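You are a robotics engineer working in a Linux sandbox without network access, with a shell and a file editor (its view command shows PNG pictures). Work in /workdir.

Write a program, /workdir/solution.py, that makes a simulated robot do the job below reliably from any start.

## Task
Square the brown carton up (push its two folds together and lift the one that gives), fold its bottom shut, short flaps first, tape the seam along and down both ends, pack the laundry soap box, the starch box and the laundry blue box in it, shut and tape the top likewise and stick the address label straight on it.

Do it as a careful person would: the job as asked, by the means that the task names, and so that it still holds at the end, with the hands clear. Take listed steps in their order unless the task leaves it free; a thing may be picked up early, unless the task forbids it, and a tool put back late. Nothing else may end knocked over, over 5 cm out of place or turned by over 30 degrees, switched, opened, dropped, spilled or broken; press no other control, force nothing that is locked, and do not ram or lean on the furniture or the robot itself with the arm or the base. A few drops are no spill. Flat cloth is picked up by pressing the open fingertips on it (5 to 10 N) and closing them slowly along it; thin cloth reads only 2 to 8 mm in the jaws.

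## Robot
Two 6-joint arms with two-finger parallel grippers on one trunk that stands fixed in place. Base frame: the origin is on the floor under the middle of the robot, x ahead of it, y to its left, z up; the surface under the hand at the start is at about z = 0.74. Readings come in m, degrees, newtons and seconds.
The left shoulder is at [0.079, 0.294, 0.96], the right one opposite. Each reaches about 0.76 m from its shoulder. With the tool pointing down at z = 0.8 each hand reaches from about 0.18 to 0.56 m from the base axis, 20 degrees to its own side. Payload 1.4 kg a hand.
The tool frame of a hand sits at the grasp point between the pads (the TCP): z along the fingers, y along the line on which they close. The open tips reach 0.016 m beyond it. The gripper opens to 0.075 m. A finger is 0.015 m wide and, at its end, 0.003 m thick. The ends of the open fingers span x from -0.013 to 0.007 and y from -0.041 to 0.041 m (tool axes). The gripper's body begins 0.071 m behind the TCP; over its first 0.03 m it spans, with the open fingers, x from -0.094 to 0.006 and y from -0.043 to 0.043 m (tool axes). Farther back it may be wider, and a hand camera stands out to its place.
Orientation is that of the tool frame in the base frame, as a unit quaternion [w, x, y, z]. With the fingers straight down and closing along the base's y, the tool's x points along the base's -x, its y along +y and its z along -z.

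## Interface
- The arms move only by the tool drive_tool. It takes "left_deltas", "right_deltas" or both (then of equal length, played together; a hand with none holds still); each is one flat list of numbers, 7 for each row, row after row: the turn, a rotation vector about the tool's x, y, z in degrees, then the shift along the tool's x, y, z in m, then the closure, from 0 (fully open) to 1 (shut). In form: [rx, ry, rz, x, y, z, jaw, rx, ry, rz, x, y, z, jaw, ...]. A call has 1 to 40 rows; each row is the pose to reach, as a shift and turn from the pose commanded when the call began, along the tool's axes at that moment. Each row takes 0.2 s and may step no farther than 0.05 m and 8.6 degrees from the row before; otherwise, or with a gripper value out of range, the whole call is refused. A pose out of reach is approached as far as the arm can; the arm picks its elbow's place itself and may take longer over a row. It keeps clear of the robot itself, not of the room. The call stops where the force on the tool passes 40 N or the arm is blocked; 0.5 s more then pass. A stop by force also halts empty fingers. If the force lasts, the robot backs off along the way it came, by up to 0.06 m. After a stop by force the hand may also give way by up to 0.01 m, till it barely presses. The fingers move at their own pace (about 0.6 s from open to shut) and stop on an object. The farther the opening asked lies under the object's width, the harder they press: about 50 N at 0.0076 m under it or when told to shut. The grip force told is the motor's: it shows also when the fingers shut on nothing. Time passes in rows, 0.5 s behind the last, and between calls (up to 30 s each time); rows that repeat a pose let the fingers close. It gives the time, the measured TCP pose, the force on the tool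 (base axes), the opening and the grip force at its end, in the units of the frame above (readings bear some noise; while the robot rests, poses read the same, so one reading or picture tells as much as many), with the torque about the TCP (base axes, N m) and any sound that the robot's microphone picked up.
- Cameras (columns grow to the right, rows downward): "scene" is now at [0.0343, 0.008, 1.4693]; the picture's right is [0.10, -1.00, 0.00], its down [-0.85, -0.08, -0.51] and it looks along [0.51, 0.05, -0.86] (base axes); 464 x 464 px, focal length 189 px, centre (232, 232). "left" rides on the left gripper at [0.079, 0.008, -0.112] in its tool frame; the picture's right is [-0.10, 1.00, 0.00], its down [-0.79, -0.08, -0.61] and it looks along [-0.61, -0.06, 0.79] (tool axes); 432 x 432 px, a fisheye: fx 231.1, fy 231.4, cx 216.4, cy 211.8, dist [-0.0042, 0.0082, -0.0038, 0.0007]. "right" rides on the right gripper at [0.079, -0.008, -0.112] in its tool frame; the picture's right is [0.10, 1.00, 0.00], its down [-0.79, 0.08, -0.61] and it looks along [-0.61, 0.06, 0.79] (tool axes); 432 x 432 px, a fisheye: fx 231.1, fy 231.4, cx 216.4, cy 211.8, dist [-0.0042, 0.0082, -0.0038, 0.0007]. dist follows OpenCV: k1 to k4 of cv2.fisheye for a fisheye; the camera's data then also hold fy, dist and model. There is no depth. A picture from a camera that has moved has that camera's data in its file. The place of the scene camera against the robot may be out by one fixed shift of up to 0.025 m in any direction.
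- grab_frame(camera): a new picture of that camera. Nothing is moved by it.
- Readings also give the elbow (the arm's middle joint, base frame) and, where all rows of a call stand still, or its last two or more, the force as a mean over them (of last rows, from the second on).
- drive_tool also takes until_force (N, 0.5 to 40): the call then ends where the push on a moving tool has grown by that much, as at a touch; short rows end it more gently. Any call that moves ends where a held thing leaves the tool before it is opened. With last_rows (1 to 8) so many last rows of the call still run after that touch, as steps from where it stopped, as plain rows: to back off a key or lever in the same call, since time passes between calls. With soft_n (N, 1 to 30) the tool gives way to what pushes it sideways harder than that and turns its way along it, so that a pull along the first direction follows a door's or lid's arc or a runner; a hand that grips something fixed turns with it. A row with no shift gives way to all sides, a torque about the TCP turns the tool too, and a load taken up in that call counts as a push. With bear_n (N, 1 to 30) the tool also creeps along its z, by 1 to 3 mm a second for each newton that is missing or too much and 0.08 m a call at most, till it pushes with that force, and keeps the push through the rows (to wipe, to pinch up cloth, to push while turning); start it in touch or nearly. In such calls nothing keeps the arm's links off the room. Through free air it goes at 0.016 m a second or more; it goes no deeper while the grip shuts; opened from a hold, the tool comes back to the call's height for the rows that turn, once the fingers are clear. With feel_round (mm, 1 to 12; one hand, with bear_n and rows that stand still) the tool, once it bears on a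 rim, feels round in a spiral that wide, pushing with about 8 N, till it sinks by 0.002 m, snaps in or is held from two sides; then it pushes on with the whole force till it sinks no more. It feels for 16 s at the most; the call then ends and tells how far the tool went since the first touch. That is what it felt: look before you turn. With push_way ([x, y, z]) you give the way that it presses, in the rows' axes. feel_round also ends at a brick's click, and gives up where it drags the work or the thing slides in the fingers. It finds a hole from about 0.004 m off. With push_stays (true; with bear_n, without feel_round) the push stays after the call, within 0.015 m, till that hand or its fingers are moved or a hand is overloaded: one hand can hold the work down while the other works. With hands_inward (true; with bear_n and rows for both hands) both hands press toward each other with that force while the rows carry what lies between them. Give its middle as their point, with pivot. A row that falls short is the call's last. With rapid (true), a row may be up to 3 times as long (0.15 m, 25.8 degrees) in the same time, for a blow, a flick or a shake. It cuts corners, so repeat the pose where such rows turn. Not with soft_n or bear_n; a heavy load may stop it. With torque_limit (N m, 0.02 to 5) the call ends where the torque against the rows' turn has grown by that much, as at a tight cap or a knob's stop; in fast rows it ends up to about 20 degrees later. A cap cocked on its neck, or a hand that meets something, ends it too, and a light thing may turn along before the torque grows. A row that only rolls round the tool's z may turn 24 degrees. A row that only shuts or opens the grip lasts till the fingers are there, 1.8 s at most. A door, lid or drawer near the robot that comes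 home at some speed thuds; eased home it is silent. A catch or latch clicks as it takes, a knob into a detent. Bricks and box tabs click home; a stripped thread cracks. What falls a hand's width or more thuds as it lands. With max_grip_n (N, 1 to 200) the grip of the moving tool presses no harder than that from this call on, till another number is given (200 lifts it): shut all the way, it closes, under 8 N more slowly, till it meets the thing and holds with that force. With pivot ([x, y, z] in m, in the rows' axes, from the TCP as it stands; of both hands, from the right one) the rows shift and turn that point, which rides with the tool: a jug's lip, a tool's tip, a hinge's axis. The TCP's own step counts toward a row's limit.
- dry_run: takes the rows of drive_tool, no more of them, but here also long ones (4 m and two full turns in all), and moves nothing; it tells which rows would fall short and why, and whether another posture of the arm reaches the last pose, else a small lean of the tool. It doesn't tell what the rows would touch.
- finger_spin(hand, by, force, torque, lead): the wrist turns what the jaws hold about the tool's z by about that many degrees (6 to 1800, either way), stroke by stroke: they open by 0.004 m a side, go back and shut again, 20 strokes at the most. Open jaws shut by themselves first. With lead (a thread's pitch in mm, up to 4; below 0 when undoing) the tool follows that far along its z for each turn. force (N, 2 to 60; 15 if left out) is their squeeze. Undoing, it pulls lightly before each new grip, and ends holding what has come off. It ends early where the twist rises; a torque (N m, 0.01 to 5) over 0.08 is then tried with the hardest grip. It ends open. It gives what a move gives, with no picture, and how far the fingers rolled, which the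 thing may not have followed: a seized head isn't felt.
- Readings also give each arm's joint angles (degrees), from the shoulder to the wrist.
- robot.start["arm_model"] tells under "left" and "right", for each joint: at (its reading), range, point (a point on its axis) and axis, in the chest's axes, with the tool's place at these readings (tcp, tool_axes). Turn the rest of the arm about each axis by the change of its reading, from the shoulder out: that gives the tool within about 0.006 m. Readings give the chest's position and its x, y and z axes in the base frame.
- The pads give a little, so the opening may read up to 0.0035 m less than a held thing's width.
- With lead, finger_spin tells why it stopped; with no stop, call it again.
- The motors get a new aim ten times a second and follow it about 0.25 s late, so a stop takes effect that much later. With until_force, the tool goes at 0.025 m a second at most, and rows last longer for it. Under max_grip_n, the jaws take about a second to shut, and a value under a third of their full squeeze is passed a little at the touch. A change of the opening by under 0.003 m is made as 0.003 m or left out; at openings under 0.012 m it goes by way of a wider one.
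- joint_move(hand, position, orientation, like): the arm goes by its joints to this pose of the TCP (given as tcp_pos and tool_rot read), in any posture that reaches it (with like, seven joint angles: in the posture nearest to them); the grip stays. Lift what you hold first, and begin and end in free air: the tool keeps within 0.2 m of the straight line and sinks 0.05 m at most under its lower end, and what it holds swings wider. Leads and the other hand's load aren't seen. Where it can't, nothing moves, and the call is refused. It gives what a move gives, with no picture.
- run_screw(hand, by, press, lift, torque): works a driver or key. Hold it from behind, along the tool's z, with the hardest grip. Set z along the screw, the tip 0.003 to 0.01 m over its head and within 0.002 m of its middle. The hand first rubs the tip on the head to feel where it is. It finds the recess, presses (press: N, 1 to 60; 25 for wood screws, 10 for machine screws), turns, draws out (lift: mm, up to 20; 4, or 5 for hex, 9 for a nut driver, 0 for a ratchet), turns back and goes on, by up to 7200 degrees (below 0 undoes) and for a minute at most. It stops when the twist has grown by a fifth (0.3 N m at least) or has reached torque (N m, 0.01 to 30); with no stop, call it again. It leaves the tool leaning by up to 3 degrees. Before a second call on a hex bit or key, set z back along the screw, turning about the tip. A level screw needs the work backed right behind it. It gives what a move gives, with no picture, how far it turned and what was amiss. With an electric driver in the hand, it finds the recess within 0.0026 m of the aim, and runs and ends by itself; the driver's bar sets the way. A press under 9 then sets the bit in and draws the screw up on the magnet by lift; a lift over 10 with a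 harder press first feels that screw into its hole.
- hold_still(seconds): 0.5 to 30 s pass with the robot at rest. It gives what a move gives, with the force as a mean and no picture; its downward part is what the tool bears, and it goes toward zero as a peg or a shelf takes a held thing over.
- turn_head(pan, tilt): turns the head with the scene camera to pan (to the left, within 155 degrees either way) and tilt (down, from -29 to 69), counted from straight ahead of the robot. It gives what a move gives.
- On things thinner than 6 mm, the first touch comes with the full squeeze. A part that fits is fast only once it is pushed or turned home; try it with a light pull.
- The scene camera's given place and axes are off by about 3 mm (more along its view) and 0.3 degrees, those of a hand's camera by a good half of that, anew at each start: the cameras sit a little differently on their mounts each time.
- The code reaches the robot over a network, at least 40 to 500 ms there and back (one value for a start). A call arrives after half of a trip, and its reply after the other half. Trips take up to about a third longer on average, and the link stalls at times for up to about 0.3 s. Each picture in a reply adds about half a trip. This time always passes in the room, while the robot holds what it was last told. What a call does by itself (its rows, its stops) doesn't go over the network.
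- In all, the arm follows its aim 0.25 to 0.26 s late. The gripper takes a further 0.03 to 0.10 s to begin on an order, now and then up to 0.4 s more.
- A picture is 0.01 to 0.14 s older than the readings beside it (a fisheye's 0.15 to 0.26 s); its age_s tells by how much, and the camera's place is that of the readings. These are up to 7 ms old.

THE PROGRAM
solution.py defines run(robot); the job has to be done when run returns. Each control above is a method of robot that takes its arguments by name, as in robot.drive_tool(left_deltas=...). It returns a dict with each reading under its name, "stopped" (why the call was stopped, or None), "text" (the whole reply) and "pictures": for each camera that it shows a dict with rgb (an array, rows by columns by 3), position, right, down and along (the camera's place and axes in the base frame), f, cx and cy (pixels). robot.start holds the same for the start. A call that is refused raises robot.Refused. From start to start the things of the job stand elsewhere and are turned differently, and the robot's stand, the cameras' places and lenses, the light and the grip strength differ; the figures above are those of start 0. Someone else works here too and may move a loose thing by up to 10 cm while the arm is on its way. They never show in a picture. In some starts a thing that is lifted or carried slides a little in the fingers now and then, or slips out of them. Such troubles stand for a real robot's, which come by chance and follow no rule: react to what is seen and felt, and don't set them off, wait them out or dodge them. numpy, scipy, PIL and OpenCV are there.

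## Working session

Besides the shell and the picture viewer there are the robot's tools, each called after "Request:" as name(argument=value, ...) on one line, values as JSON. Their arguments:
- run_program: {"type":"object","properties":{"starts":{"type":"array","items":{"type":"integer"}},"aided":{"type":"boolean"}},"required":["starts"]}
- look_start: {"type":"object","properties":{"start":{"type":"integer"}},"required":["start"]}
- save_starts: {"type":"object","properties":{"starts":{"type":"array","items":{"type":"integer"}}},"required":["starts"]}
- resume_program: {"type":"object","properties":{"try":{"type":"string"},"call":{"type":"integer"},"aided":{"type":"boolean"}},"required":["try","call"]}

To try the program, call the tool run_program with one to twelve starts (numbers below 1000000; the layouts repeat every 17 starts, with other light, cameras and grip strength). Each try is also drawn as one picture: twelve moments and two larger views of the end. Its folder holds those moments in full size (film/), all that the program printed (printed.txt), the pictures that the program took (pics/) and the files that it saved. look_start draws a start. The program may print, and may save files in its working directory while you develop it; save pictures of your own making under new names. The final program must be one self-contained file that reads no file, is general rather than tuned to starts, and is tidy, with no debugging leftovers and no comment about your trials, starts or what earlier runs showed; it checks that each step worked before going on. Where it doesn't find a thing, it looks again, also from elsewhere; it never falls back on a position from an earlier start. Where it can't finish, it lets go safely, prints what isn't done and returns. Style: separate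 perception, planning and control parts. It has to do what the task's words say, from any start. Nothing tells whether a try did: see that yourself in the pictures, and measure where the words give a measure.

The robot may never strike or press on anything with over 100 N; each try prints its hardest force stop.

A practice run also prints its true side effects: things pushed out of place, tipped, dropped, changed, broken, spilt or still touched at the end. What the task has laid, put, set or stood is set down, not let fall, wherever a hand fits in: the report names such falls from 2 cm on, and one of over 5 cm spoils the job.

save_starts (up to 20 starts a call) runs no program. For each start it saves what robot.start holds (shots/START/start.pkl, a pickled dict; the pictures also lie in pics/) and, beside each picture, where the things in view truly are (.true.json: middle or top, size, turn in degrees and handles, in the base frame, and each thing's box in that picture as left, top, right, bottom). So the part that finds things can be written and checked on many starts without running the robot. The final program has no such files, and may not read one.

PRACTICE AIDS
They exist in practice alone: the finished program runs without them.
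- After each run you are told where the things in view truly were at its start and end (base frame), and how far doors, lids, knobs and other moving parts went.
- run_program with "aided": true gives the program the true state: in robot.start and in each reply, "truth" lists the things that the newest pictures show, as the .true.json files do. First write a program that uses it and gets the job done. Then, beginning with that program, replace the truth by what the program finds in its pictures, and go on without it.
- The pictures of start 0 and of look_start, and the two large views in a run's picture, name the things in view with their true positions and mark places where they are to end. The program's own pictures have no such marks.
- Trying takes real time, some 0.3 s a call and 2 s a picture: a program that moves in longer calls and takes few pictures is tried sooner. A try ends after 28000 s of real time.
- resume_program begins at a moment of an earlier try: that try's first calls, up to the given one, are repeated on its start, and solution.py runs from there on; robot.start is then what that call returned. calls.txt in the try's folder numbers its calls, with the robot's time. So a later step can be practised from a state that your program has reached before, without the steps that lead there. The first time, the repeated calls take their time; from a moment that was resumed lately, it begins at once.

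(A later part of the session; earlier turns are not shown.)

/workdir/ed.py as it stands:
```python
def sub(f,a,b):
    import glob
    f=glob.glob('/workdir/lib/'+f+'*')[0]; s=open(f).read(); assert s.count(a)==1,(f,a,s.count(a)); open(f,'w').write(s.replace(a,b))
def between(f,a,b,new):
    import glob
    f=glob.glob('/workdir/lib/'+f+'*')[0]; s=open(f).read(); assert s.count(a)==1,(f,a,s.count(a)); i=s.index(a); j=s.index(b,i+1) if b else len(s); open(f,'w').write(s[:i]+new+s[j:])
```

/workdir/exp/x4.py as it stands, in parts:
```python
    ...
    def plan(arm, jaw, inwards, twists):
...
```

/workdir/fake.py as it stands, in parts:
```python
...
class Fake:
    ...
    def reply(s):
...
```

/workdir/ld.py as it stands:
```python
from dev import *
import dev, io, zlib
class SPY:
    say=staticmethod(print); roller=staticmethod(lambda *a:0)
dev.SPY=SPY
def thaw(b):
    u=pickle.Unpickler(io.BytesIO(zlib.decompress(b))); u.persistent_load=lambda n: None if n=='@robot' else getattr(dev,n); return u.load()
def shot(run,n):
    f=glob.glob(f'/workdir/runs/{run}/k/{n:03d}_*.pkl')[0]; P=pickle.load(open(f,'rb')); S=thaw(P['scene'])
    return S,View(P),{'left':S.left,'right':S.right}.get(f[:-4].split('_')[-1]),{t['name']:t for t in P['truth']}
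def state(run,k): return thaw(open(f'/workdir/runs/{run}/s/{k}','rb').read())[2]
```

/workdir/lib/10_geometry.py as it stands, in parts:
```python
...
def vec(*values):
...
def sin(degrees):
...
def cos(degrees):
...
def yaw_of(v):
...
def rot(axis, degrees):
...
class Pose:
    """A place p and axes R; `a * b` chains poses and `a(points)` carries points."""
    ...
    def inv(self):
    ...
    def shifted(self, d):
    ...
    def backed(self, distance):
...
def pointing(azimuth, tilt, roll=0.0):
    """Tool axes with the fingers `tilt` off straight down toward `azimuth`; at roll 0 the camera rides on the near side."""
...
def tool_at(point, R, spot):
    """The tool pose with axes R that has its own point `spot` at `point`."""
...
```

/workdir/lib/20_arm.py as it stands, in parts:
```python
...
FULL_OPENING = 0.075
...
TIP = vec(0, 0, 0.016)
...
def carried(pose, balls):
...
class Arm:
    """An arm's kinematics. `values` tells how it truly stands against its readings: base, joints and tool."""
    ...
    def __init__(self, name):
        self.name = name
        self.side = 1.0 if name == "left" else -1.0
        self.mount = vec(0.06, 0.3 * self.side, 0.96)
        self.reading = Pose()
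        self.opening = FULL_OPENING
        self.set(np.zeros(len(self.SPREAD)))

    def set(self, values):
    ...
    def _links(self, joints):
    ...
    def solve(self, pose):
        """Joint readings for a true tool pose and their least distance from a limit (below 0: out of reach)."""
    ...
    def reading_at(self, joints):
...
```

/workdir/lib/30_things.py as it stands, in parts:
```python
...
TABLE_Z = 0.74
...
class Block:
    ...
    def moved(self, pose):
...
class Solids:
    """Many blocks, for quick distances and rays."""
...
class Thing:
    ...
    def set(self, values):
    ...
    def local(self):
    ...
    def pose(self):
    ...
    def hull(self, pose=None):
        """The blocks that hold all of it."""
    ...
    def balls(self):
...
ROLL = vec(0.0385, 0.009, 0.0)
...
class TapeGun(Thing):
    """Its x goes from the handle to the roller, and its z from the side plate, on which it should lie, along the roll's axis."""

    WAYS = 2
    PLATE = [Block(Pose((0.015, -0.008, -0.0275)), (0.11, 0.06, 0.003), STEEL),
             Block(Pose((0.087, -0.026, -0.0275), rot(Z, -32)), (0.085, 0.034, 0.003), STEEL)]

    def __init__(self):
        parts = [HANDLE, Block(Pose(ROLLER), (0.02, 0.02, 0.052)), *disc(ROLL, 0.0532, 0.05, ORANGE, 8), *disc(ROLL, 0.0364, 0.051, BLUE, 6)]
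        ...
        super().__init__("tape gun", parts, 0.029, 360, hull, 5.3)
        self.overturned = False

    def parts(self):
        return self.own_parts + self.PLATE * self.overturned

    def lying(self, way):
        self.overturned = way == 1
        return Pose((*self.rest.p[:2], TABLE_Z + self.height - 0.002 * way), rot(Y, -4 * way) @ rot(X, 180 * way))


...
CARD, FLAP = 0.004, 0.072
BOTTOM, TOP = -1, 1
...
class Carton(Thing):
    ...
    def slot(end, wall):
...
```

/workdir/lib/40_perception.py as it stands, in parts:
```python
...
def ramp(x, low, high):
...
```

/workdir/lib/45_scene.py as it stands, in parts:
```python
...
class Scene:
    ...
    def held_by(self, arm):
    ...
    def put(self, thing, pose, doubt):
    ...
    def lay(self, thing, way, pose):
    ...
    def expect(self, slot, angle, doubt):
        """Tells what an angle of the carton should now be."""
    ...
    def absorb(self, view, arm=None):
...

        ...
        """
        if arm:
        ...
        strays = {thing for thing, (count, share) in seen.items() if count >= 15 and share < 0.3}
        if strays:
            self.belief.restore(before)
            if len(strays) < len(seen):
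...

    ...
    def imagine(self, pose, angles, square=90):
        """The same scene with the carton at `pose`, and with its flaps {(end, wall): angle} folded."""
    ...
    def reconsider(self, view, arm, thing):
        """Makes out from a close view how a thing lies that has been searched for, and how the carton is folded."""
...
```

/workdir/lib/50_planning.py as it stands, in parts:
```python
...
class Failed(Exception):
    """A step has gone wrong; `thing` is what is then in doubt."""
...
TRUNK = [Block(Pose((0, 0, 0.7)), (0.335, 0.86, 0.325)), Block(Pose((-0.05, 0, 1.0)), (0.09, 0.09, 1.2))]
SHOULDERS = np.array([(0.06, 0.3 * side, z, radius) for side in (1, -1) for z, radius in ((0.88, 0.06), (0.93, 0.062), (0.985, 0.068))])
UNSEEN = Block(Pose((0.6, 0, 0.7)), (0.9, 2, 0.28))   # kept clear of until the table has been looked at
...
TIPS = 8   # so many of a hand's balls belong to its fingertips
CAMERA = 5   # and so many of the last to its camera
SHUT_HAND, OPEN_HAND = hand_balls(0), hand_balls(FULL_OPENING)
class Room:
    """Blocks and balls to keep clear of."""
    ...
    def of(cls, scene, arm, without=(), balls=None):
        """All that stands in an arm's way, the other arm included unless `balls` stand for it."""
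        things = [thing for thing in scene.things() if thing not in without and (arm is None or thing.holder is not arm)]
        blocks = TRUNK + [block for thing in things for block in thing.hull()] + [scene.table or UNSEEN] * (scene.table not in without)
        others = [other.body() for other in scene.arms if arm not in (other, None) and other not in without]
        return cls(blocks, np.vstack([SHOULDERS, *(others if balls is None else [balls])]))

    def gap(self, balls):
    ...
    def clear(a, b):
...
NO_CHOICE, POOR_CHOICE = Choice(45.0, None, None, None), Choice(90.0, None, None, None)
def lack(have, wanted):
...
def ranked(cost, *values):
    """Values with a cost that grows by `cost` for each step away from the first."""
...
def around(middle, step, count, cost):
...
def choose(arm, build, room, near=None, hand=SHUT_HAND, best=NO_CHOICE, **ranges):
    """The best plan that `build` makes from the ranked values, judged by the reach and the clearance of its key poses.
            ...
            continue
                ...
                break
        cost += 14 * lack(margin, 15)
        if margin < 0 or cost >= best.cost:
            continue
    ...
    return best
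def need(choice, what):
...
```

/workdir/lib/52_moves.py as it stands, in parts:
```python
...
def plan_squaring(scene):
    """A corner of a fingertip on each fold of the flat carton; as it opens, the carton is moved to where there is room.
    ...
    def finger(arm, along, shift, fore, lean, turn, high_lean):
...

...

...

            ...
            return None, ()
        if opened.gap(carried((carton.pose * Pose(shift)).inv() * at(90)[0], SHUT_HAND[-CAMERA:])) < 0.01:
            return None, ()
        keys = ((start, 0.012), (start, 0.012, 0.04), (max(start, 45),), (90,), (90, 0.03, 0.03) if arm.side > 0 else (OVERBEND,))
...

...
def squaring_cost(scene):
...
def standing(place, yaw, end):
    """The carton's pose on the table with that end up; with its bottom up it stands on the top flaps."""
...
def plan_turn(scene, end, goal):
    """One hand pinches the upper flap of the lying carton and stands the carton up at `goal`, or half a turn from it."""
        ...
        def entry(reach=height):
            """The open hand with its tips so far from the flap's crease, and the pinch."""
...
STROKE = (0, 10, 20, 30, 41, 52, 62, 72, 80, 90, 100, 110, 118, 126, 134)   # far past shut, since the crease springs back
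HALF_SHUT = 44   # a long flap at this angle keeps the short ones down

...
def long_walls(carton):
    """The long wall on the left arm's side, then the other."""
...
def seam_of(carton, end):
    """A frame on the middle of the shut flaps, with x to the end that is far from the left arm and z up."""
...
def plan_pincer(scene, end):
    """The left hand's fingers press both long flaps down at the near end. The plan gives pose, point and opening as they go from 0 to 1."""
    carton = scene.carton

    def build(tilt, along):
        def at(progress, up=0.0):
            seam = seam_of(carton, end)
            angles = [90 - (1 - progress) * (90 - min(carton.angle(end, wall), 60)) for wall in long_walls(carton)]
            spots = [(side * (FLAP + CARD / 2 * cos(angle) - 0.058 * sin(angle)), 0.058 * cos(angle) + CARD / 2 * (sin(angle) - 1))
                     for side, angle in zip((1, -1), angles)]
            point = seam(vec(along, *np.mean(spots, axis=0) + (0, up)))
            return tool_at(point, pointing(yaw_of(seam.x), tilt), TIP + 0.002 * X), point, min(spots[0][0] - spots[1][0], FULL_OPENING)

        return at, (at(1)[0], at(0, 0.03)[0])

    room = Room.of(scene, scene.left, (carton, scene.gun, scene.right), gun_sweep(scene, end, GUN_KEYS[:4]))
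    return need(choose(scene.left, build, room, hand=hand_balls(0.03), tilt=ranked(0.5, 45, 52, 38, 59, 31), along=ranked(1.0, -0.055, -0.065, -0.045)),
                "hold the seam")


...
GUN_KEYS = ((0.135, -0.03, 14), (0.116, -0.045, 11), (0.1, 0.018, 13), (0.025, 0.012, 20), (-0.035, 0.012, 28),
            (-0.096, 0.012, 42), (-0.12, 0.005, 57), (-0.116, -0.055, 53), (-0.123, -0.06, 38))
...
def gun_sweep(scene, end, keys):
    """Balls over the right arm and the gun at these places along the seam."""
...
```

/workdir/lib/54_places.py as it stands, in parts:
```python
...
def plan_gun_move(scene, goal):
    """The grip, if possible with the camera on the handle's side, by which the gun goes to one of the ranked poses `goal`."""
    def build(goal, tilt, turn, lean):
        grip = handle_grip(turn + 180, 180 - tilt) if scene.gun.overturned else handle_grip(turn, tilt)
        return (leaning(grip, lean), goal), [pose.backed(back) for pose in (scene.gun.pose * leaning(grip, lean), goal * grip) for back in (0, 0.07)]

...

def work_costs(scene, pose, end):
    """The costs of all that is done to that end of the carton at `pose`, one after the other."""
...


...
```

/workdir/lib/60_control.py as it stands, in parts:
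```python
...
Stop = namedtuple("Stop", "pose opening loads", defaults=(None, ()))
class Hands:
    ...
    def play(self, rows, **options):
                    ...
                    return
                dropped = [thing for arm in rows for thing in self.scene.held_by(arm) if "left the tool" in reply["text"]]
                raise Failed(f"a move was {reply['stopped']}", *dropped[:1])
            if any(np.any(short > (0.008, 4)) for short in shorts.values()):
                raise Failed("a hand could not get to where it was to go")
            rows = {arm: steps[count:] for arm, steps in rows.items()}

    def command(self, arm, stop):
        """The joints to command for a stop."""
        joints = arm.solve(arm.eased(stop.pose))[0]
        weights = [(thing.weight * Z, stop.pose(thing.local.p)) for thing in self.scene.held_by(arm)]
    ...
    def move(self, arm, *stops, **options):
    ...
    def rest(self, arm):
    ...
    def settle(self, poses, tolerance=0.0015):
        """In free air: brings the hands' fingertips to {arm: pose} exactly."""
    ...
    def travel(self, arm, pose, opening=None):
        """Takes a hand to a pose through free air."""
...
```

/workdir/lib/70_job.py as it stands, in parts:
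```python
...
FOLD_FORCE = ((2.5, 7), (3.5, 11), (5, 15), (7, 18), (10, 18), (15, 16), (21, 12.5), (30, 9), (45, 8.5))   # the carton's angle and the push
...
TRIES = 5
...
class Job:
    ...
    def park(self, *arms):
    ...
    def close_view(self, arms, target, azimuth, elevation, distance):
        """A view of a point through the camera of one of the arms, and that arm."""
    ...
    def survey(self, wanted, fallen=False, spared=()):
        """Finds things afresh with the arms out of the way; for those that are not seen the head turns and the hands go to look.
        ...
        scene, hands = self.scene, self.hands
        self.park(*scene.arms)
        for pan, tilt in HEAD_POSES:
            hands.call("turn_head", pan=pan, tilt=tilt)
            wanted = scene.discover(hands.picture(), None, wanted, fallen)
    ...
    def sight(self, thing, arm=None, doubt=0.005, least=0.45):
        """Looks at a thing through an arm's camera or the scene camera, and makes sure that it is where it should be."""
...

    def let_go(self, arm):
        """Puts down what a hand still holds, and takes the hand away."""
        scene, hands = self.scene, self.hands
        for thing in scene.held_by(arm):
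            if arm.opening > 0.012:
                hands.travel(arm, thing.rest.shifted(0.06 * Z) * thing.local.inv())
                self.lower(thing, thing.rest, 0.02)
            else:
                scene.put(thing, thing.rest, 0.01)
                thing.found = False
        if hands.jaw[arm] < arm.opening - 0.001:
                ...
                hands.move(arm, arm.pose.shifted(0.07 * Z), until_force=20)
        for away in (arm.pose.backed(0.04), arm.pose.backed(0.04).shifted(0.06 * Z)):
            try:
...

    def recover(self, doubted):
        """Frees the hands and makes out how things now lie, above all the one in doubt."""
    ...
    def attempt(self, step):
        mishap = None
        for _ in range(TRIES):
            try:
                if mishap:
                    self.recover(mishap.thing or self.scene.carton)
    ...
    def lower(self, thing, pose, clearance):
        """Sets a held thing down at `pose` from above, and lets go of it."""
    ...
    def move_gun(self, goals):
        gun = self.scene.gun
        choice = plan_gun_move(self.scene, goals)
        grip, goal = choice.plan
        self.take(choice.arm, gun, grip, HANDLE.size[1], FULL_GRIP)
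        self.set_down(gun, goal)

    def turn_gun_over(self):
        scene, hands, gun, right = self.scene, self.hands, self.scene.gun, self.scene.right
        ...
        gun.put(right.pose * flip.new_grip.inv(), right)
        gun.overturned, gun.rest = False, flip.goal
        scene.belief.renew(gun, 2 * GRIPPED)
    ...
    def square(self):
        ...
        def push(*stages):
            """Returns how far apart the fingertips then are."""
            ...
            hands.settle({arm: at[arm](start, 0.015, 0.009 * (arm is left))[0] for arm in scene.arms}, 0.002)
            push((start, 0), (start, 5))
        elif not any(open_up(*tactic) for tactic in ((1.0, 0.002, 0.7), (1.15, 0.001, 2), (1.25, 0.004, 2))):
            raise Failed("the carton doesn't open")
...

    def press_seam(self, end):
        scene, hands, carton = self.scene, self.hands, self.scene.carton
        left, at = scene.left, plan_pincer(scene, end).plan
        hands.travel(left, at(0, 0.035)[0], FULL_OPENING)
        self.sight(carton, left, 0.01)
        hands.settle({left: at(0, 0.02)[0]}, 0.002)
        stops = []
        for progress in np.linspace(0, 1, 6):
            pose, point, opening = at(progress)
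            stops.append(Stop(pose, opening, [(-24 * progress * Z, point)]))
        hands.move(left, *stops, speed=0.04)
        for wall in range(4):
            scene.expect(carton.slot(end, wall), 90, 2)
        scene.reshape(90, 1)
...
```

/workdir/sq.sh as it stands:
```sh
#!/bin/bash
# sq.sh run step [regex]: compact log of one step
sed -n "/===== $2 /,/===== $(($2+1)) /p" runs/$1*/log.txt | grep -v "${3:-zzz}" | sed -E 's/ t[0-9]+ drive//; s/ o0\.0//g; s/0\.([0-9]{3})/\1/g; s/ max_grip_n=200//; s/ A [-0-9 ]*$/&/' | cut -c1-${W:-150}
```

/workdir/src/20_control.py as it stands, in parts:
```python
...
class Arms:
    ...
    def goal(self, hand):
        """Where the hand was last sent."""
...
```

```bash
cd /workdir && awk '$1>=496 && $1<=514' runs/094_start18/log.txt | sed 's/ t[0-9]* drive//; s/0\.//g' | cut -c1-165; grep -n "left the tool" runs/094_start18/log.txt | cut -c1-250; python3 - <<'E'
from ld import *
import glob
f=sorted(glob.glob('runs/094_start18/k/*right.pkl'))[-1]; print(f); S,v,a,T=shot('094_start18',int(f.split('/')[-1][:3])); print(T['blue tape gun'])
E
S=500 C=2 ./mont.py 094_start18 end_scene:0.45,0.3,0.45 $(ls runs/094_start18/k/*right.pkl | tail -1 | sed 's/.*k\///; s/_.*//')
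```

```text
496 R40 R[525 -549 1.020 F 0 -1 2 o0]  !! heard: snap, thud | stopped in row 34 (right hand): the held thing left the tool; the commanded pose is now the measured on
496 # MISHAP a move was stopped in row 34 (right hand): the held thing left the tool; the commanded pose is now the measured one
497 t951 hold_ seconds=1 
498 R11 R[129 -507 998 F -0 2 -0 o0] 
499 look scene carton 53/92 [-12 -1 0] A 87 90 90 90 90 89 90 90 89
500 t956 turn_ pan=-10 tilt=50 
501 look scene carton 52/92 [-12 -1 0] A 87 90 90 90 90 89 91 90 87
502 t958 turn_ pan=-10 tilt=50 
502 # plan_view right c1 azimuth=180 elevation=60 distance=24 roll=-45 aside=-22 (0s)
503 R13 R[464 -608 836 F -2 2 0 o0] 
504 look right gun 132/26 [23 -6 -22] A 87 90 90 90 90 89 91 90 87
504 # MISHAP can't make out how the tape gun lies
505 t964 hold_ seconds=1 
506 R13 R[134 -506 1.000 F 1 -2 1 o0] 
507 look scene carton 52/92 [-13 -1 0] A 87 90 90 90 90 89 91 90 86
508 t970 turn_ pan=-10 tilt=50 
509 look scene carton 53/92 [-13 -1 0] A 87 90 90 90 90 89 91 90 85
510 t972 turn_ pan=-10 tilt=50 
510 # plan_view right c1 azimuth=180 elevation=60 distance=24 roll=-45 aside=-22 (0s)
511 R13 R[465 -610 840 F -3 4 0 o0] 
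512 look right gun 131/26 [20 -10 -22] A 87 90 90 90 90 89 91 90 85
512 # MISHAP can't make out how the tape gun lies
513 t978 hold_ seconds=1 
514 R13 R[137 -507 995 F 1 -2 -0 o0] 
630:496 t950 drive R40 R[0.525 -0.549 1.020 F 0 -1 2 o0.0]  !! heard: snap, thud | stopped in row 34 (right hand): the held thing left the tool; the commanded pose is now the measured one
631:496 # MISHAP a move was stopped in row 34 (right hand): the held thing left the tool; the commanded pose is now the measured one
runs/094_start18/k/528_right.pkl
{'name': 'blue tape gun', 'centre': [0.526, -0.568, 0.789], 'size': [0.307, 0.125, 0.058], 'yaw': 51.0, 'tilt': 90, 'foot_top_z': [0.676, 0.903], 'handles': [[0.467, -0.641, 0.772]]}
```

View /workdir/v/m.png

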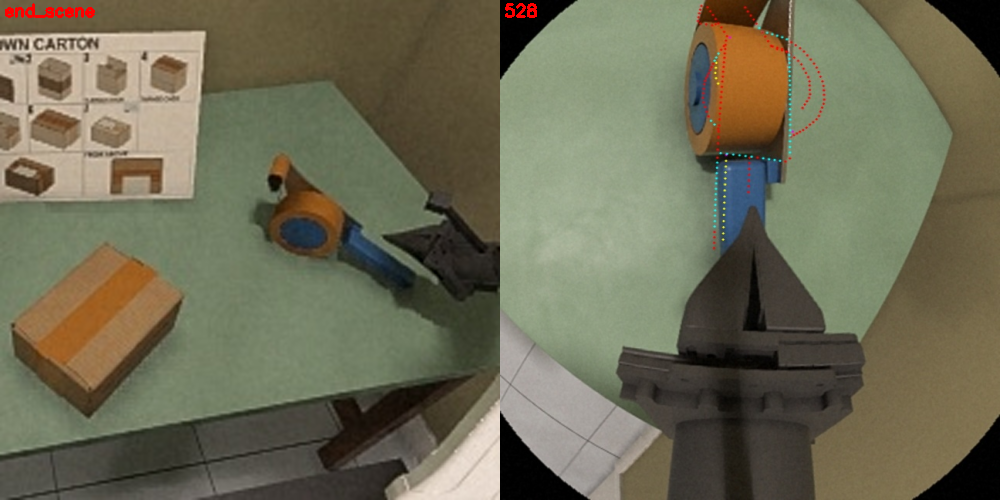

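```bash
cd /workdir && grep -n "goal\|plan_\|reach" runs/094_start26/log.txt | cut -c1-290 | sed -n 2,9p; echo; W=200 ./sq.sh 094_start27 2 | sed -n '1,4p;16,44p'
```

```text
26:21 # plan_squaring left c2.8 fore=30 turn=15 lean=30 high_lean=35 right c2.0 fore=-15 turn=0 lean=38 high_lean=35 (4s)
27:21 # plan_squaring left c2.8 fore=30 turn=15 lean=30 high_lean=35 right c2.0 fore=-15 turn=0 lean=38 high_lean=35 (4s)
58:45 # goal [ 0.39 -0.15  0.86] -52
59:45 # plan_work_place right c16.6 camera=-1 skew=0 bend=-25 ease=0.5 (3s)
60:46 t100 drive R23 R[0.224 -0.040 0.892 F -1 0 1 o75.0]  !! right hand out of reach, approached as far as the arm can: row 22 (row 22: the arm would meet the robot's body; short by 0.016 m and 0.0 degrees)
65:49 # plan_view left c0.0 azimuth=180 elevation=60 distance=0.34 roll=0 aside=-22 (0s)
70:52 # goal [ 0.39 -0.15  0.86] -52
71:52 # plan_work_place right c16.2 camera=-1 skew=0 bend=-25 ease=0.5 (3s)

21 # ===== 2 square the carton up real 54
21 # plan_squaring left c5.7 fore=-15 turn=-30 lean=30 high_lean=35 right c0.0 fore=15 turn=0 lean=38 high_lean=35 (3s)
21 # plan_squaring left c5.7 fore=-15 turn=-30 lean=30 high_lean=35 right c0.0 fore=15 turn=0 lean=38 high_lean=35 (3s)
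22 L14 L[260 113 800 F 0 1 1] 
34 L2 R2 L[258 101 761 F -2 1 1] R[414 -221 765 F 2 -1 -2] 
35 L2 L[255 102 761 F 2 -0 -2] 
36 L4 R4 L[255 101 759 F 2 5 4] R[413 -212 764 F 5 -6 2] @331 024 742 y-65 t0
36 # push (2, 4, 002, 0.7) [ 5.  2. -2.] [3. 2. 3.]
37 L6 R6 L[257 100 759 F -9 15 4] R[412 -208 770 F 7 -14 -1] sq4
37 # push (5, 15.0, 002, 0.7) [ 3.  1. -1.] [6. 1. 4.]
38 L3 R3 L[257 099 759 F -9 16 4] R[412 -206 781 F 9 -17 -1] sq9
38 # push (10, 18.0, 002, 0.7) [ 2.  1. -0.] [7. 1. 4.]
39 L10 R10 L[280 081 763 F -6 11 -0] R[410 -197 860 F 4 -8 3] sq47 T2,0,?,0 @353 001 743 y-67 t1
39 # push (45, 8.5, 002, 0.7) [7. 5. 5.] [ 8.  3. -1.]
40 L11 R11 L[320 030 773 F 2 0 -1] R[443 -225 879 F -2 -0 -0] sq18 T1,0,?,0 @387 -038 742 y-72 t0 !! stopped in row 11 (left hand): the force on the tool passed its limit at 41 N (the readings are fro
40 # MISHAP a move was stopped in row 11 (left hand): the force on the tool passed its limit at 41 N (the readings are from after the stop); the commanded pose is now the measured one
41 t77 hold_ seconds=1 
42 L6 until_force=20 L[326 027 839 F 1 -0 -1] 
43 L17 L[103 530 989 F -0 -0 -1] 
43 # resync left [ 1.   0.2 -2.1  1.2  1.1  0.4]
44 t86 joint hand=left position=[1035, 5302, 9893] like=[-77.79863412859767, -6459780253081107, 0.0, 102.78947222428361, 76.15265927780949, 87.82888331857045, -16.428492544413007] orientation=[0239966
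45 L2 L[106 534 997 F -1 -2 -1] 
46 R13 R[125 -506 1.001 F 0 -1 1] 
47 look scene carton 60/0.02 [-52 45 -0] A 2 0 0 0 0 0 0 0 0
48 t92 turn_ pan=-10 tilt=50 
49 look scene carton 57/0.68 [13 -15 0] A 3 0 0 0 0 0 0 0 0
50 t96 turn_ pan=-10 tilt=50 
50 # plan_view left c0.0 azimuth=180 elevation=60 distance=0.34 roll=0 aside=-22 (0s)
51 L31 L[245 -051 976 F -0 0 0] 
52 look left carton 135/0.91 A 18 0 0 0 0 0 0 0 0
53 L31 L[110 542 997 F 0 1 0] 
53 # plan_squaring left c0.0 fore=15 turn=0 lean=38 high_lean=35 right c0.0 fore=15 turn=0 lean=38 high_lean=35 (0s)
54 L16 L[337 072 813 F -1 1 2] 
```

```bash
cd /workdir && grep "^40 t" runs/094_start27/log.txt | cut -c1-420; grep "^3[89] \|^40 " runs/094_start27/lag.txt; W=200 ./sq.sh 094_start27 2 | sed -n '45,66p'; ls runs/094_start27/film; cat > a5.py <<'E'
from ld import *
from dev import *
S=shot('094_start27',29)[0] if glob.glob('runs/094_start27/k/029_*') else shot('094_start27',28)[0]
l,r,shift=plan_squaring(S); print(shift,l.values)
for a in (2,20,45,60,75,85,90):
    p=l.plan(a)[0]; j,m=S.left.solve(p); B=S.left.balls(j,SHUT_HAND); jr=S.right.solve(r.plan(a)[0])[0]; BR=S.right.balls(jr,SHUT_HAND)
    c=S.imagine(S.carton.pose*Pose(shift*ramp(a,30,88)),{},a).carton
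    print(a,np.round(j),'trunk',round(1000*Solids(TRUNK).gap(B)),'boxes',[round(1000*Solids(b.hull()).gap(B)) for b in S.boxes],'carton',round(1000*Solids(c.hull()).gap(B[TIPS:])),'table',round(1000*Solids([S.table]).gap(B[TIPS:])),'other',round(1000*Room([S.table],BR).gap(B[TIPS:])))
E
OMP_NUM_THREADS=1 python3 a5.py
```

```text
40 t75 drive L11 R11 L[0.320 0.030 0.773 F 2 0 -1 o0.0] R[0.443 -0.225 0.879 F -2 -0 -0 o0.0] sq18 T1,0,?,0 @0.387 -0.038 0.742 y-72 t0 !! stopped in row 11 (left hand): the force on the tool passed its limit at 41 N (the readings are from after the stop); the commanded pose is now the measured one
38 1.0 24.44 36.03 124.12 22.51 56.41 14.41 0.38 -0.13 -1.30 -13.35 -5.45 2.23 -0.00 0.00 0.00 0.02 0.01 -0.00 0.37 -0.39 -1.27 -13.39 -5.49 2.09
38 -1.0 -0.88 44.01 99.38 38.39 47.84 -22.94 0.88 0.23 0.38 8.59 -9.80 3.98 0.14 -1.12 0.04 0.84 0.17 0.12 1.49 0.47 0.77 6.90 -9.29 3.11
39 1.0 25.73 38.14 117.63 24.89 56.28 14.98 0.28 0.18 -0.93 -5.14 -5.64 2.16 1.82 3.43 -6.79 3.45 -0.23 1.76 0.18 -0.30 -0.61 -5.51 -3.26 1.13
39 -1.0 0.85 34.34 95.14 51.29 48.94 -19.61 0.42 0.21 -0.07 2.76 -3.82 1.44 0.07 -3.20 -5.40 6.84 2.49 -0.22 0.69 0.29 0.37 2.57 -3.55 1.17
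55 look left carton 120/0.87 [1 -13 -0] starch 70/0.81 [1 -11 0] A 18 0 0 0 0 0 0 0 0
56 R13 R[469 -274 849 F -4 1 0] 
57 look right carton 106/0.89 [-0 -14 -0] A 18 0 0 0 0 0 0 0 0
58 L5 R5 L[345 073 777 F -0 0 2] R[472 -281 802 F -3 2 1] T1,0,0,0
59 R2 R[473 -282 799 F -3 1 2] 
60 L5 R5 L[349 059 770 F -5 11 4] R[467 -264 797 F 5 -7 1] sq19 @387 -036 742 y-72 t0
60 # push (np.float64(17.56885756597555), 5) [2. 2. 0.] [ 4. -3.  0.]
61 L14 R14 L[396 012 770 F -6 8 3] R[472 -185 897 F 5 -4 2] sq52 @439 -074 785 y-74 t25
61 # push (90, 5) [ 4.  1. -0.] [ 1. -3.  1.]
62 R3 R[472 -188 886 F -2 -2 0] sq58 @439 -076 779 y-74 t21
63 L6 L[384 053 800 F 1 -1 -3] sq49 @425 -041 798 y-74 t16
64 L18 L[113 544 994 F -0 0 -1] sq20 T1,0,0,1 @446 034 742 y-92 t0 !! heard: thud
65 R13 R[440 -089 854 F -1 0 -0] B-1,0,0,1
66 R18 R[489 -248 927 F -4 1 -0] 
67 look scene carton 73/0.25 [-13 -128 -0] A 80 0 0 0 0 0 0 0 0
68 look scene carton 60/0.31 [17 -139 -0] A 88 0 0 0 0 0 0 0 0
68 # MISHAP the carton is not where it should be
69 t149 hold_ seconds=1 
70 R13 R[118 -517 1.004 F 1 -2 1] 
71 look scene carton 63/0.30 [18 -139 -0] A 88 0 0 0 0 0 0 0 0
72 t154 turn_ pan=-10 tilt=50 
73 look scene carton 53/0.78 [17 -10 1] A 3 0 0 0 0 0 0 0 0
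00_0s.png
01_20s.png
02_62s.png
03_86s.png
04_130s.png
05_147s.png
06_211s.png
07_224s.png
08_319s.png
09_328s.png
10_391s.png
11_392s.png
[-0.12  0.    0.03] {'fore': -15, 'turn': -30, 'lean': 30, 'high_lean': 35}
2 [ 24.  37. 123.  23.  56.  13.] trunk 32 boxes [38, 31, 157] carton 4 table 12 other 12
20 [ 24.  37. 124.  23.  55.  13.] trunk 32 boxes [37, 30, 156] carton 4 table 12 other 12
45 [ 26.  41. 117.  24.  53.  15.] trunk 51 boxes [59, 48, 176] carton -1 table 11 other 11
60 [ 28.  44. 109.  26.  52.  17.] trunk 70 boxes [85, 67, 195] carton -15 table 11 other 11
75 [ 29.  49. 101.  29.  51.  19.] trunk 90 boxes [98, 85, 216] carton -15 table 11 other 11
85 [30. 51. 95. 31. 51. 20.] trunk 103 boxes [111, 98, 232] carton -16 table 11 other 11
90 [31. 52. 93. 32. 51. 21.] trunk 107 boxes [116, 102, 237] carton -28 table 11 other 11
```

```bash
cd /workdir && grep -h "would meet the robot" runs/0[6-9]*/log.txt | cut -c1-60 | awk '{print $5,$6,$7}' | sort | uniq -c | sort -rn | head; grep "^4[56] " runs/094_start26/lag.txt; cat > a6.py <<'E'
from ld import *
from dev import *
J=state('094_start26',3); S=J.scene; ch=plan_turn(S,BOTTOM,standing((0.39,-0.15),-52,BOTTOM)); a=ch.arm; print(ch.cost,{k:v for k,v in ch.values.items() if k!='way'})
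p=ch.plan.entry(FLAP+0.025)[0]; j=a.solve(p)[0]; print(np.round(j),p.p,a.reading_at(j).p,p.z)
Z0=Arm('right'); B=Z0.balls(j,OPEN_HAND); n=len(OPEN_HAND)
for t in TRUNK:
    g=np.array([Solids([t]).gap(b[None]) for b in B]); k=np.argsort(g)[:4]; print([(int(i-n),round(1000*g[i])) for i in k],B[k[0]])
print(Z0._links(j)[0]+Z0.mount)
for run in sorted(glob.glob('runs/09[134]_*')):
    try: S=state(run[5:],2).scene
    except Exception: continue
    if squaring_cost(S)>8: continue
    l,r,shift=plan_squaring(S); out=[]
    for ang in (75,90):
        c=S.imagine(S.carton.pose*Pose(shift*ramp(ang,30,88)),{},ang).carton
        out.append(round(1000*Solids(c.hull()).gap(carried(l.plan(ang)[0],SHUT_HAND[TIPS:]))))
    print(run[5:],list(l.values.values()),out,end=' ; ')
E
OMP_NUM_THREADS=1 python3 a6.py
```

```text
      1 R[0.224 -0.040 0.892
      1 R[0.223 -0.043 0.894
      1 R[0.221 -0.041 0.895
      1 R[0.220 -0.040 0.894
      1 R[0.218 -0.043 0.895
      1 R[0.200 -0.190 0.912
      1 L[0.374 -0.169 0.850
2.3061411953177435 {'camera': -1, 'skew': 0, 'bend': -25, 'ease': 0.5}
[ 84.  30. 113.  50. 152.  19.] [ 0.244 -0.066  0.89 ] [ 0.226 -0.044  0.878] [ 0.879 -0.215 -0.425]
[(-45, -15), (-35, -12), (-43, -12), (-33, -11)] [ 0.163 -0.024  0.859  0.011]
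[(4, 34), (3, 35), (5, 38), (2, 42)] [ 0.085 -0.053  1.161  0.056]
[[ 0.062 -0.28   0.96 ]
 [ 0.075 -0.15   1.189]
 [ 0.095  0.046  1.031]
 [ 0.093  0.03   0.959]]
091_start15 [45, 15, 38, 35] [1, -13] ; 091_start16 [30, 0, 38, 35] [9, 4] ; 091_start4 [30, 0, 38, 35] [9, 4] ; 091_start5 [15, 0, 30, 35] [10, 5] ; 093_start16 [30, 0, 38, 35] [9, 4] ; 093_start17 [15, 0, 38, 35] [10, 5] ; 093_start19 [30, 15, 38, 35] [6, 0] ; 093_start20 [15, 0, 38, 35] [10, 5] ; 093_start24 [15, 0, 30, 35] [10, 5] ; 093_start28 [45, 0, 30, 35] [6, 2] ; 094_start16 [30, 0, 38, 35] [9, 4] ; 094_start19 [30, 15, 38, 35] [6, 0] ; 094_start25 [15, 0, 38, 35] [10, 5] ; 094_start26 [30, 15, 30, 35] [6, 0] ; 094_start27 [-15, -30, 30, 35] [-15, -17] ; 094_start30 [15, 0, 30, 35] [10, 5] ; 
```

```bash
cd /workdir && grep -n "overturned" lib/*.py | cut -c1-140; cat > e_.py <<'E'
from ed import *
# the robot's own body stands where the arm's base does
sub('50','''        blocks = TRUNK + [block for thing in things for block in thing.hull()] + [scene.table or UNSEEN] * (scene.table not in without)
''','''        body = (arm or scene.right).base * Pose(-(arm or scene.right).mount)
        blocks = [block.moved(body) for block in TRUNK] + [block for thing in things for block in thing.hull()]
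        blocks += [scene.table or UNSEEN] * (scene.table not in without)
''')
sub('50','np.vstack([SHOULDERS, *(others','np.vstack([carried(body, SHOULDERS), *(others')
# postures in which an arm was stopped are shunned
sub('20','''        self.opening = FULL_OPENING
        self.set(''','''        self.opening = FULL_OPENING
        self.barred = []   # postures in which it has been stopped in the present step
        self.set(''')
sub('50','''        cost += 14 * lack(margin, 15)
''','''        cost += 14 * lack(margin, 15) + sum(25 * lack(np.abs(postures - barred).max(axis=1).min(), 20) for barred in arm.barred)
''')
sub('60','''                dropped = [thing for arm in rows for thing in self.scene.held_by(arm) if "left the tool" in reply["text"]]
                raise Failed(f"a move was {reply['stopped']}", *dropped[:1])
            if any(np.any(short > (0.008, 4)) for short in shorts.values()):
                raise Failed("a hand could not get to where it was to go")
''','''                dropped = [thing for arm in rows for thing in self.scene.held_by(arm) if "left the tool" in reply["text"]]
                for arm in rows:
                    arm.barred += [arm.joints] * (not dropped and f"{arm.name} hand" in reply["stopped"])
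                raise Failed(f"a move was {reply['stopped']}", *dropped[:1])
            for arm in rows:
                if np.any(np.greater(shorts.get(arm.name, 0), (0.008, 4))):
                    arm.barred.append(arm.joints)
                    raise Failed(f"the {arm.name} hand could not get to where it was to go")
''')
sub('70','''        mishap = None
        for _ in range(TRIES):''','''        mishap = None
        for arm in self.scene.arms:
            arm.barred.clear()
        for _ in range(TRIES):''')
# squaring
sub('52','''        if opened.gap(carried((carton.pose * Pose(shift)).inv() * at(90)[0], SHUT_HAND[-CAMERA:])) < 0.01:
''','''        hand = carried((carton.pose * Pose(shift)).inv() * at(90)[0], SHUT_HAND)
        if opened.gap(hand[-CAMERA:]) < 0.01 or (arm.side > 0 and opened.gap(hand[TIPS:]) < -0.003):
''')
sub('70','''            push((start, 0), (start, 5))
''','''            push((start, 0), (start, 5), *((angle, 1.1 * force) for angle, force in FOLD_FORCE if angle > start))
''')
# pincer
between('52','    def build(tilt, along):','    room = Room.of(scene, scene.left, (carton, scene.gun, scene.right), gun_sweep(scene, end, GUN_KEYS[:4]))','''    def build(tilt, along):
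        def at(progress, up=0.0):
            seam, rests = seam_of(carton, end), [min(carton.angle(end, wall), 60) for wall in long_walls(carton)]
            angles = [max(rest, min(rests) + progress * (90 - min(rests))) for rest in rests]
            lever = np.interp(min(angles), (55, 90), (0.047, 0.058))
            spots = [(side * (FLAP + CARD / 2 * cos(angle) - lever * sin(angle)), lever * cos(angle) + CARD / 2 * (sin(angle) - 1))
                     for side, angle in zip((1, -1), angles)]
            aside = sum(side * SPRING * (rest - angle) / lever * cos(angle) for side, rest, angle in zip((1, -1), rests, angles))
            point = seam(vec(along, *np.mean(spots, axis=0) + (0, up)))
            load = (aside * seam.y - 24 * ramp(progress, 0.1, 1) * Z, point)
            return tool_at(point, pointing(yaw_of(seam.x), tilt), TIP + 0.002 * X), min(spots[0][0] - spots[1][0], FULL_OPENING), [load]

        return at, (at(1)[0], at(0, 0.04)[0])

''')
sub('52','The plan gives pose, point and opening as they go from 0 to 1."""','The plan gives pose, opening and loads as they go from 0 to 1."""')
sub('52','''HALF_SHUT = 44''','''SPRING = 0.0105   # N m for each degree by which a folded long flap is pushed on
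HALF_SHUT = 44''')
between('70','    def press_seam(self, end):','        for wall in range(4):\n            scene.expect(carton.slot(end, wall), 90, 2)','''    def press_seam(self, end):
        scene, hands, carton = self.scene, self.hands, self.scene.carton
        left, at = scene.left, plan_pincer(scene, end).plan
        hands.travel(left, at(0, 0.042)[0], FULL_OPENING)
        self.sight(carton, left, 0.01)
        hands.settle({left: at(0, 0.028)[0]}, 0.002)
        hands.move(left, *(Stop(*at(progress)) for progress in np.linspace(0, 1, 7)), speed=0.04)
        if abs(seam_of(carton, end).inv()(left.pose(TIP))[1]) > 0.011:
            raise Failed("a finger has slid off a long flap")
''')
# the gun on its edge
sub('30','''    """Its x goes from the handle to the roller, and its z from the side plate, on which it should lie, along the roll's axis."""

    WAYS = 2
''','''    """Its x goes from the handle to the roller, and its z from the side plate, on which it should lie, along the roll's axis."""

    WAYS = 4
    UPRIGHT, OVERTURNED = 0, 1   # in the other ways it stands on an edge
    STANDS = ((0.029, 0, 0), (0.027, 4, 180), (0.048, 21, -90), (0.045, 6.6, 90))   # for each way its height, pitch and roll
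''')
sub('30','''        self.overturned = False

    def parts(self):
        return self.own_parts + self.PLATE * self.overturned

    def lying(self, way):
        self.overturned = way == 1
        return Pose((*self.rest.p[:2], TABLE_Z + self.height - 0.002 * way), rot(Y, -4 * way) @ rot(X, 180 * way))
''','''        self.way = self.UPRIGHT

    def parts(self):
        return self.own_parts + self.PLATE * (self.way != self.UPRIGHT)

    def lying(self, way):
        self.way, (height, pitch, roll) = way, self.STANDS[way]
        return Pose((*self.rest.p[:2], TABLE_Z + height), rot(Y, -pitch) @ rot(X, roll))
''')
sub('54','if scene.gun.overturned else','if scene.gun.way == scene.gun.OVERTURNED else')
sub('54','''def work_costs(''','''def plan_gun_tipping(scene):
    """A fingertip pushes the gun that stands on an edge over on to its plate. The plan is the hand's way."""
    gun, best = scene.gun, POOR_CHOICE

    def build(azimuth, tilt):
        way = [tool_at(gun.pose(ROLL + back * Z) + up * Z, pointing(azimuth, tilt), TIP) for back, up in ((0.06, 0.1), (0.06, 0.035), (-0.04, 0.04))]
        return way, way

    for arm in scene.arms:
        best = choose(arm, build, Room.of(scene, arm, (gun, *scene.arms)), best=best, azimuth=around(yaw_of(-gun.pose.z), 30, 6, 0.5),
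                      tilt=ranked(0.7, 12, 24, 0, 36, 48))
    return need(best, "tip the tape gun over")


def work_costs(''')
sub('70','gun.overturned, gun.rest = False, flip.goal','gun.way, gun.rest = gun.UPRIGHT, flip.goal')
sub('70','''    def turn_gun_over(self):''','''    def tip_gun_over(self):
        scene, hands, gun = self.scene, self.hands, self.scene.gun
        choice = plan_gun_tipping(scene)
        arm, (high, start, goal) = choice.arm, choice.plan
        self.park(*(other for other in scene.arms if other is not arm))
        hands.travel(arm, high, 0)
        hands.move(arm, start, goal, speed=0.04)
        hands.move(arm, goal.shifted(0.07 * Z))
        scene.lay(gun, gun.UPRIGHT, Pose((*gun.pose(-0.075 * Z)[:2], TABLE_Z + gun.height), rot(Z, yaw_of(gun.pose.x))))
        self.park(arm)
        self.sight(gun, None, 0.015)

    def turn_gun_over(self):''')
between('70','''        if strays:
            self.survey(strays''','''        self.park(*scene.arms)

    def attempt''','''        spared = [box for box in scene.boxes if box is not doubted] + [scene.gun] * (len(scene.carton.taped) == 2)
        if strays:
            self.survey(strays, fallen=True, spared=spared)
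        for thing in [thing for thing in scene.guesses if thing.found]:
            count, share = scene.reconsider(*self.close_view(scene.arms, thing.pose.p, 180, 60, 0.34 if thing is scene.carton else 0.24), thing)
            thing.found = count >= 10 and share >= 0.4
            if not (thing.found or thing in spared):
                raise Failed(f"can't make out how the {thing.name} lies", thing)
        if scene.gun.found and scene.gun.way != scene.gun.UPRIGHT:
            (self.turn_gun_over if scene.gun.way == scene.gun.OVERTURNED else self.tip_gun_over)()
''')
sub('70','''        gun = self.scene.gun
        choice = plan_gun_move(''','''        gun = self.scene.gun
        if not gun.found:
            raise Failed("the tape gun is out of sight", gun)
        choice = plan_gun_move(''')
between('70','''        for thing in scene.held_by(arm):
            if arm.opening > 0.012:''','''            else:
                scene.put(thing, thing.rest, 0.01)''','''        for thing in scene.held_by(arm):
            if arm.opening > 0.012:
                self.get_clear(arm, partial(hands.travel, arm, thing.rest.shifted(0.06 * Z) * thing.local.inv()))
                self.lower(thing, thing.rest, 0.02)
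''')
between('70','''        for away in (arm.pose.backed(0.04), arm''','''    def recover(''','''        self.get_clear(arm, partial(self.park, arm))

''')
sub('70','''    def let_go(self, arm):''','''    def get_clear(self, arm, leaving):
        """Draws a hand back and up till `leaving` finds a way."""
        for away in (arm.pose.backed(0.04), arm.pose.backed(0.04).shifted(0.06 * Z), arm.pose.backed(0.04).shifted(0.12 * Z)):
            try:
                return leaving()
            except Failed as failure:
                if failure.thing:
                    raise
                self.hands.move(arm, away, until_force=20)
        return leaving()

    def let_go(self, arm):''')
E
python3 e_.py && sed -i 's/S.gun.overturned/S.gun.way/' *.py; W=200 ./sq.sh 094_start25 2 | sed -n '1,4p;14,40p' | cut -c1-170
```

```text
lib/30_things.py:157:        self.overturned = False
lib/30_things.py:160:        return self.own_parts + self.PLATE * self.overturned
lib/30_things.py:163:        self.overturned = way == 1
lib/54_places.py:14:        grip = handle_grip(turn + 180, 180 - tilt) if scene.gun.overturned else handle_grip(turn, tilt)
lib/54_places.py:41:    """The overturned gun is taken at `start` and lifted high, where it swings down in the loosened fingers; then it is 
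lib/70_job.py:131:        if scene.gun.overturned:
lib/70_job.py:230:        gun.overturned, gun.rest = False, flip.goal
77 # ===== 2 square the carton up real 192
77 # plan_squaring left c0.0 fore=15 turn=0 lean=38 high_lean=35 right c0.7 fore=30 turn=0 lean=38 high_lean=35 (0s)
77 # plan_squaring left c0.0 fore=15 turn=0 lean=38 high_lean=35 right c0.7 fore=30 turn=0 lean=38 high_lean=35 (0s)
78 L11 L[400 -042 797 F 0 -0 0] 
87 L2 R2 L[397 -049 757 F 0 0 1] R[530 -418 760 F -3 2 1] 
88 L11 until_force=8 L[397 -048 753 F -1 1 0]  !! stopped in row 8 (left hand): the force on the tool changed by as much as was asked; the commanded pose now lies on the 
89 R11 until_force=8 R[531 -418 756 F 0 -1 2]  !! stopped in row 11 (right hand): the force on the tool changed by as much as was asked; the commanded pose now lies on th
90 L2 R2 L[397 -048 757 F -0 -0 -1] R[531 -416 760 F 0 1 -1] 
91 L2 R2 L[401 -056 760 F -1 2 1] R[528 -411 764 F 5 -3 -2] 
92 L2 R2 L[400 -055 755 F -2 2 2] R[532 -412 766 F -5 3 1] 
93 R2 R[529 -412 763 F 2 0 1] 
94 L5 R5 L[399 -057 753 F -2 6 6] R[523 -399 762 F 2 -4 -0] @437 -161 742 y-70 t0
94 # push (2, 4, 002, 0.7) [ 3. -1. -1.] [ 8.  0. -2.]
95 L6 R6 L[399 -060 754 F -7 16 6] R[523 -395 766 F 6 -15 -0] @438 -161 744 y-70 t1
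95 # push (5, 15.0, 002, 0.7) [-0.  1. -2.] [11. -3. -0.]
96 L4 R4 L[400 -060 755 F -11 20 8] R[521 -394 776 F 9 -18 0] @437 -162 746 y-70 t3
96 # push (10, 18.0, 002, 0.7) [-1.  1. -2.] [11. -5. -2.]
97 L10 R10 L[398 -054 756 F -4 10 -2] R[520 -373 852 F 7 -14 2] @435 -152 768 y-69 t15
97 # push (45, 8.5, 002, 0.7) [ 7.  2. -2.] [-10.  -6.   4.]
98 L13 R13 L[400 -055 752 F -1 3 3] R[524 -402 765 F 4 -2 -1] @438 -161 742 y-70 t0
98 # push (2, 0, 006) [ 4. -1.  0.] [ 5.  3. -2.]
99 L2 R2 L[399 -051 762 F 0 -1 -1] R[528 -414 772 F -4 4 1] 
100 L2 R2 L[397 -047 762 F 2 -2 -2] R[530 -418 773 F -5 3 1] 
101 look left carton 89/0.91 [-5 -5 -0] starch 22/0.56 [-9 -4 -0] A 2 0 0 0 0 0 0 0 0
102 look right carton 95/0.91 [-6 -6 -0] A 2 0 0 0 0 0 0 0 0
103 L2 R2 L[398 -039 759 F 0 -2 -0] R[524 -413 759 F 4 -2 -2] 
104 R2 R[527 -414 762 F -4 2 0] 
105 R2 R[524 -411 759 F 4 -2 -0] 
106 L12 until_force=8 L[399 -040 752 F -1 1 0]  !! stopped in row 10 (left hand): the force on the tool changed by as much as was asked; the commanded pose now lies on th
107 R11 until_force=8 R[524 -410 756 F 1 -1 1]  !! stopped in row 11 (right hand): the force on the tool changed by as much as was asked; the commanded pose now lies on t
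108 L2 R2 L[399 -040 757 F 1 0 -2] R[525 -413 759 F -1 1 -2] 
```

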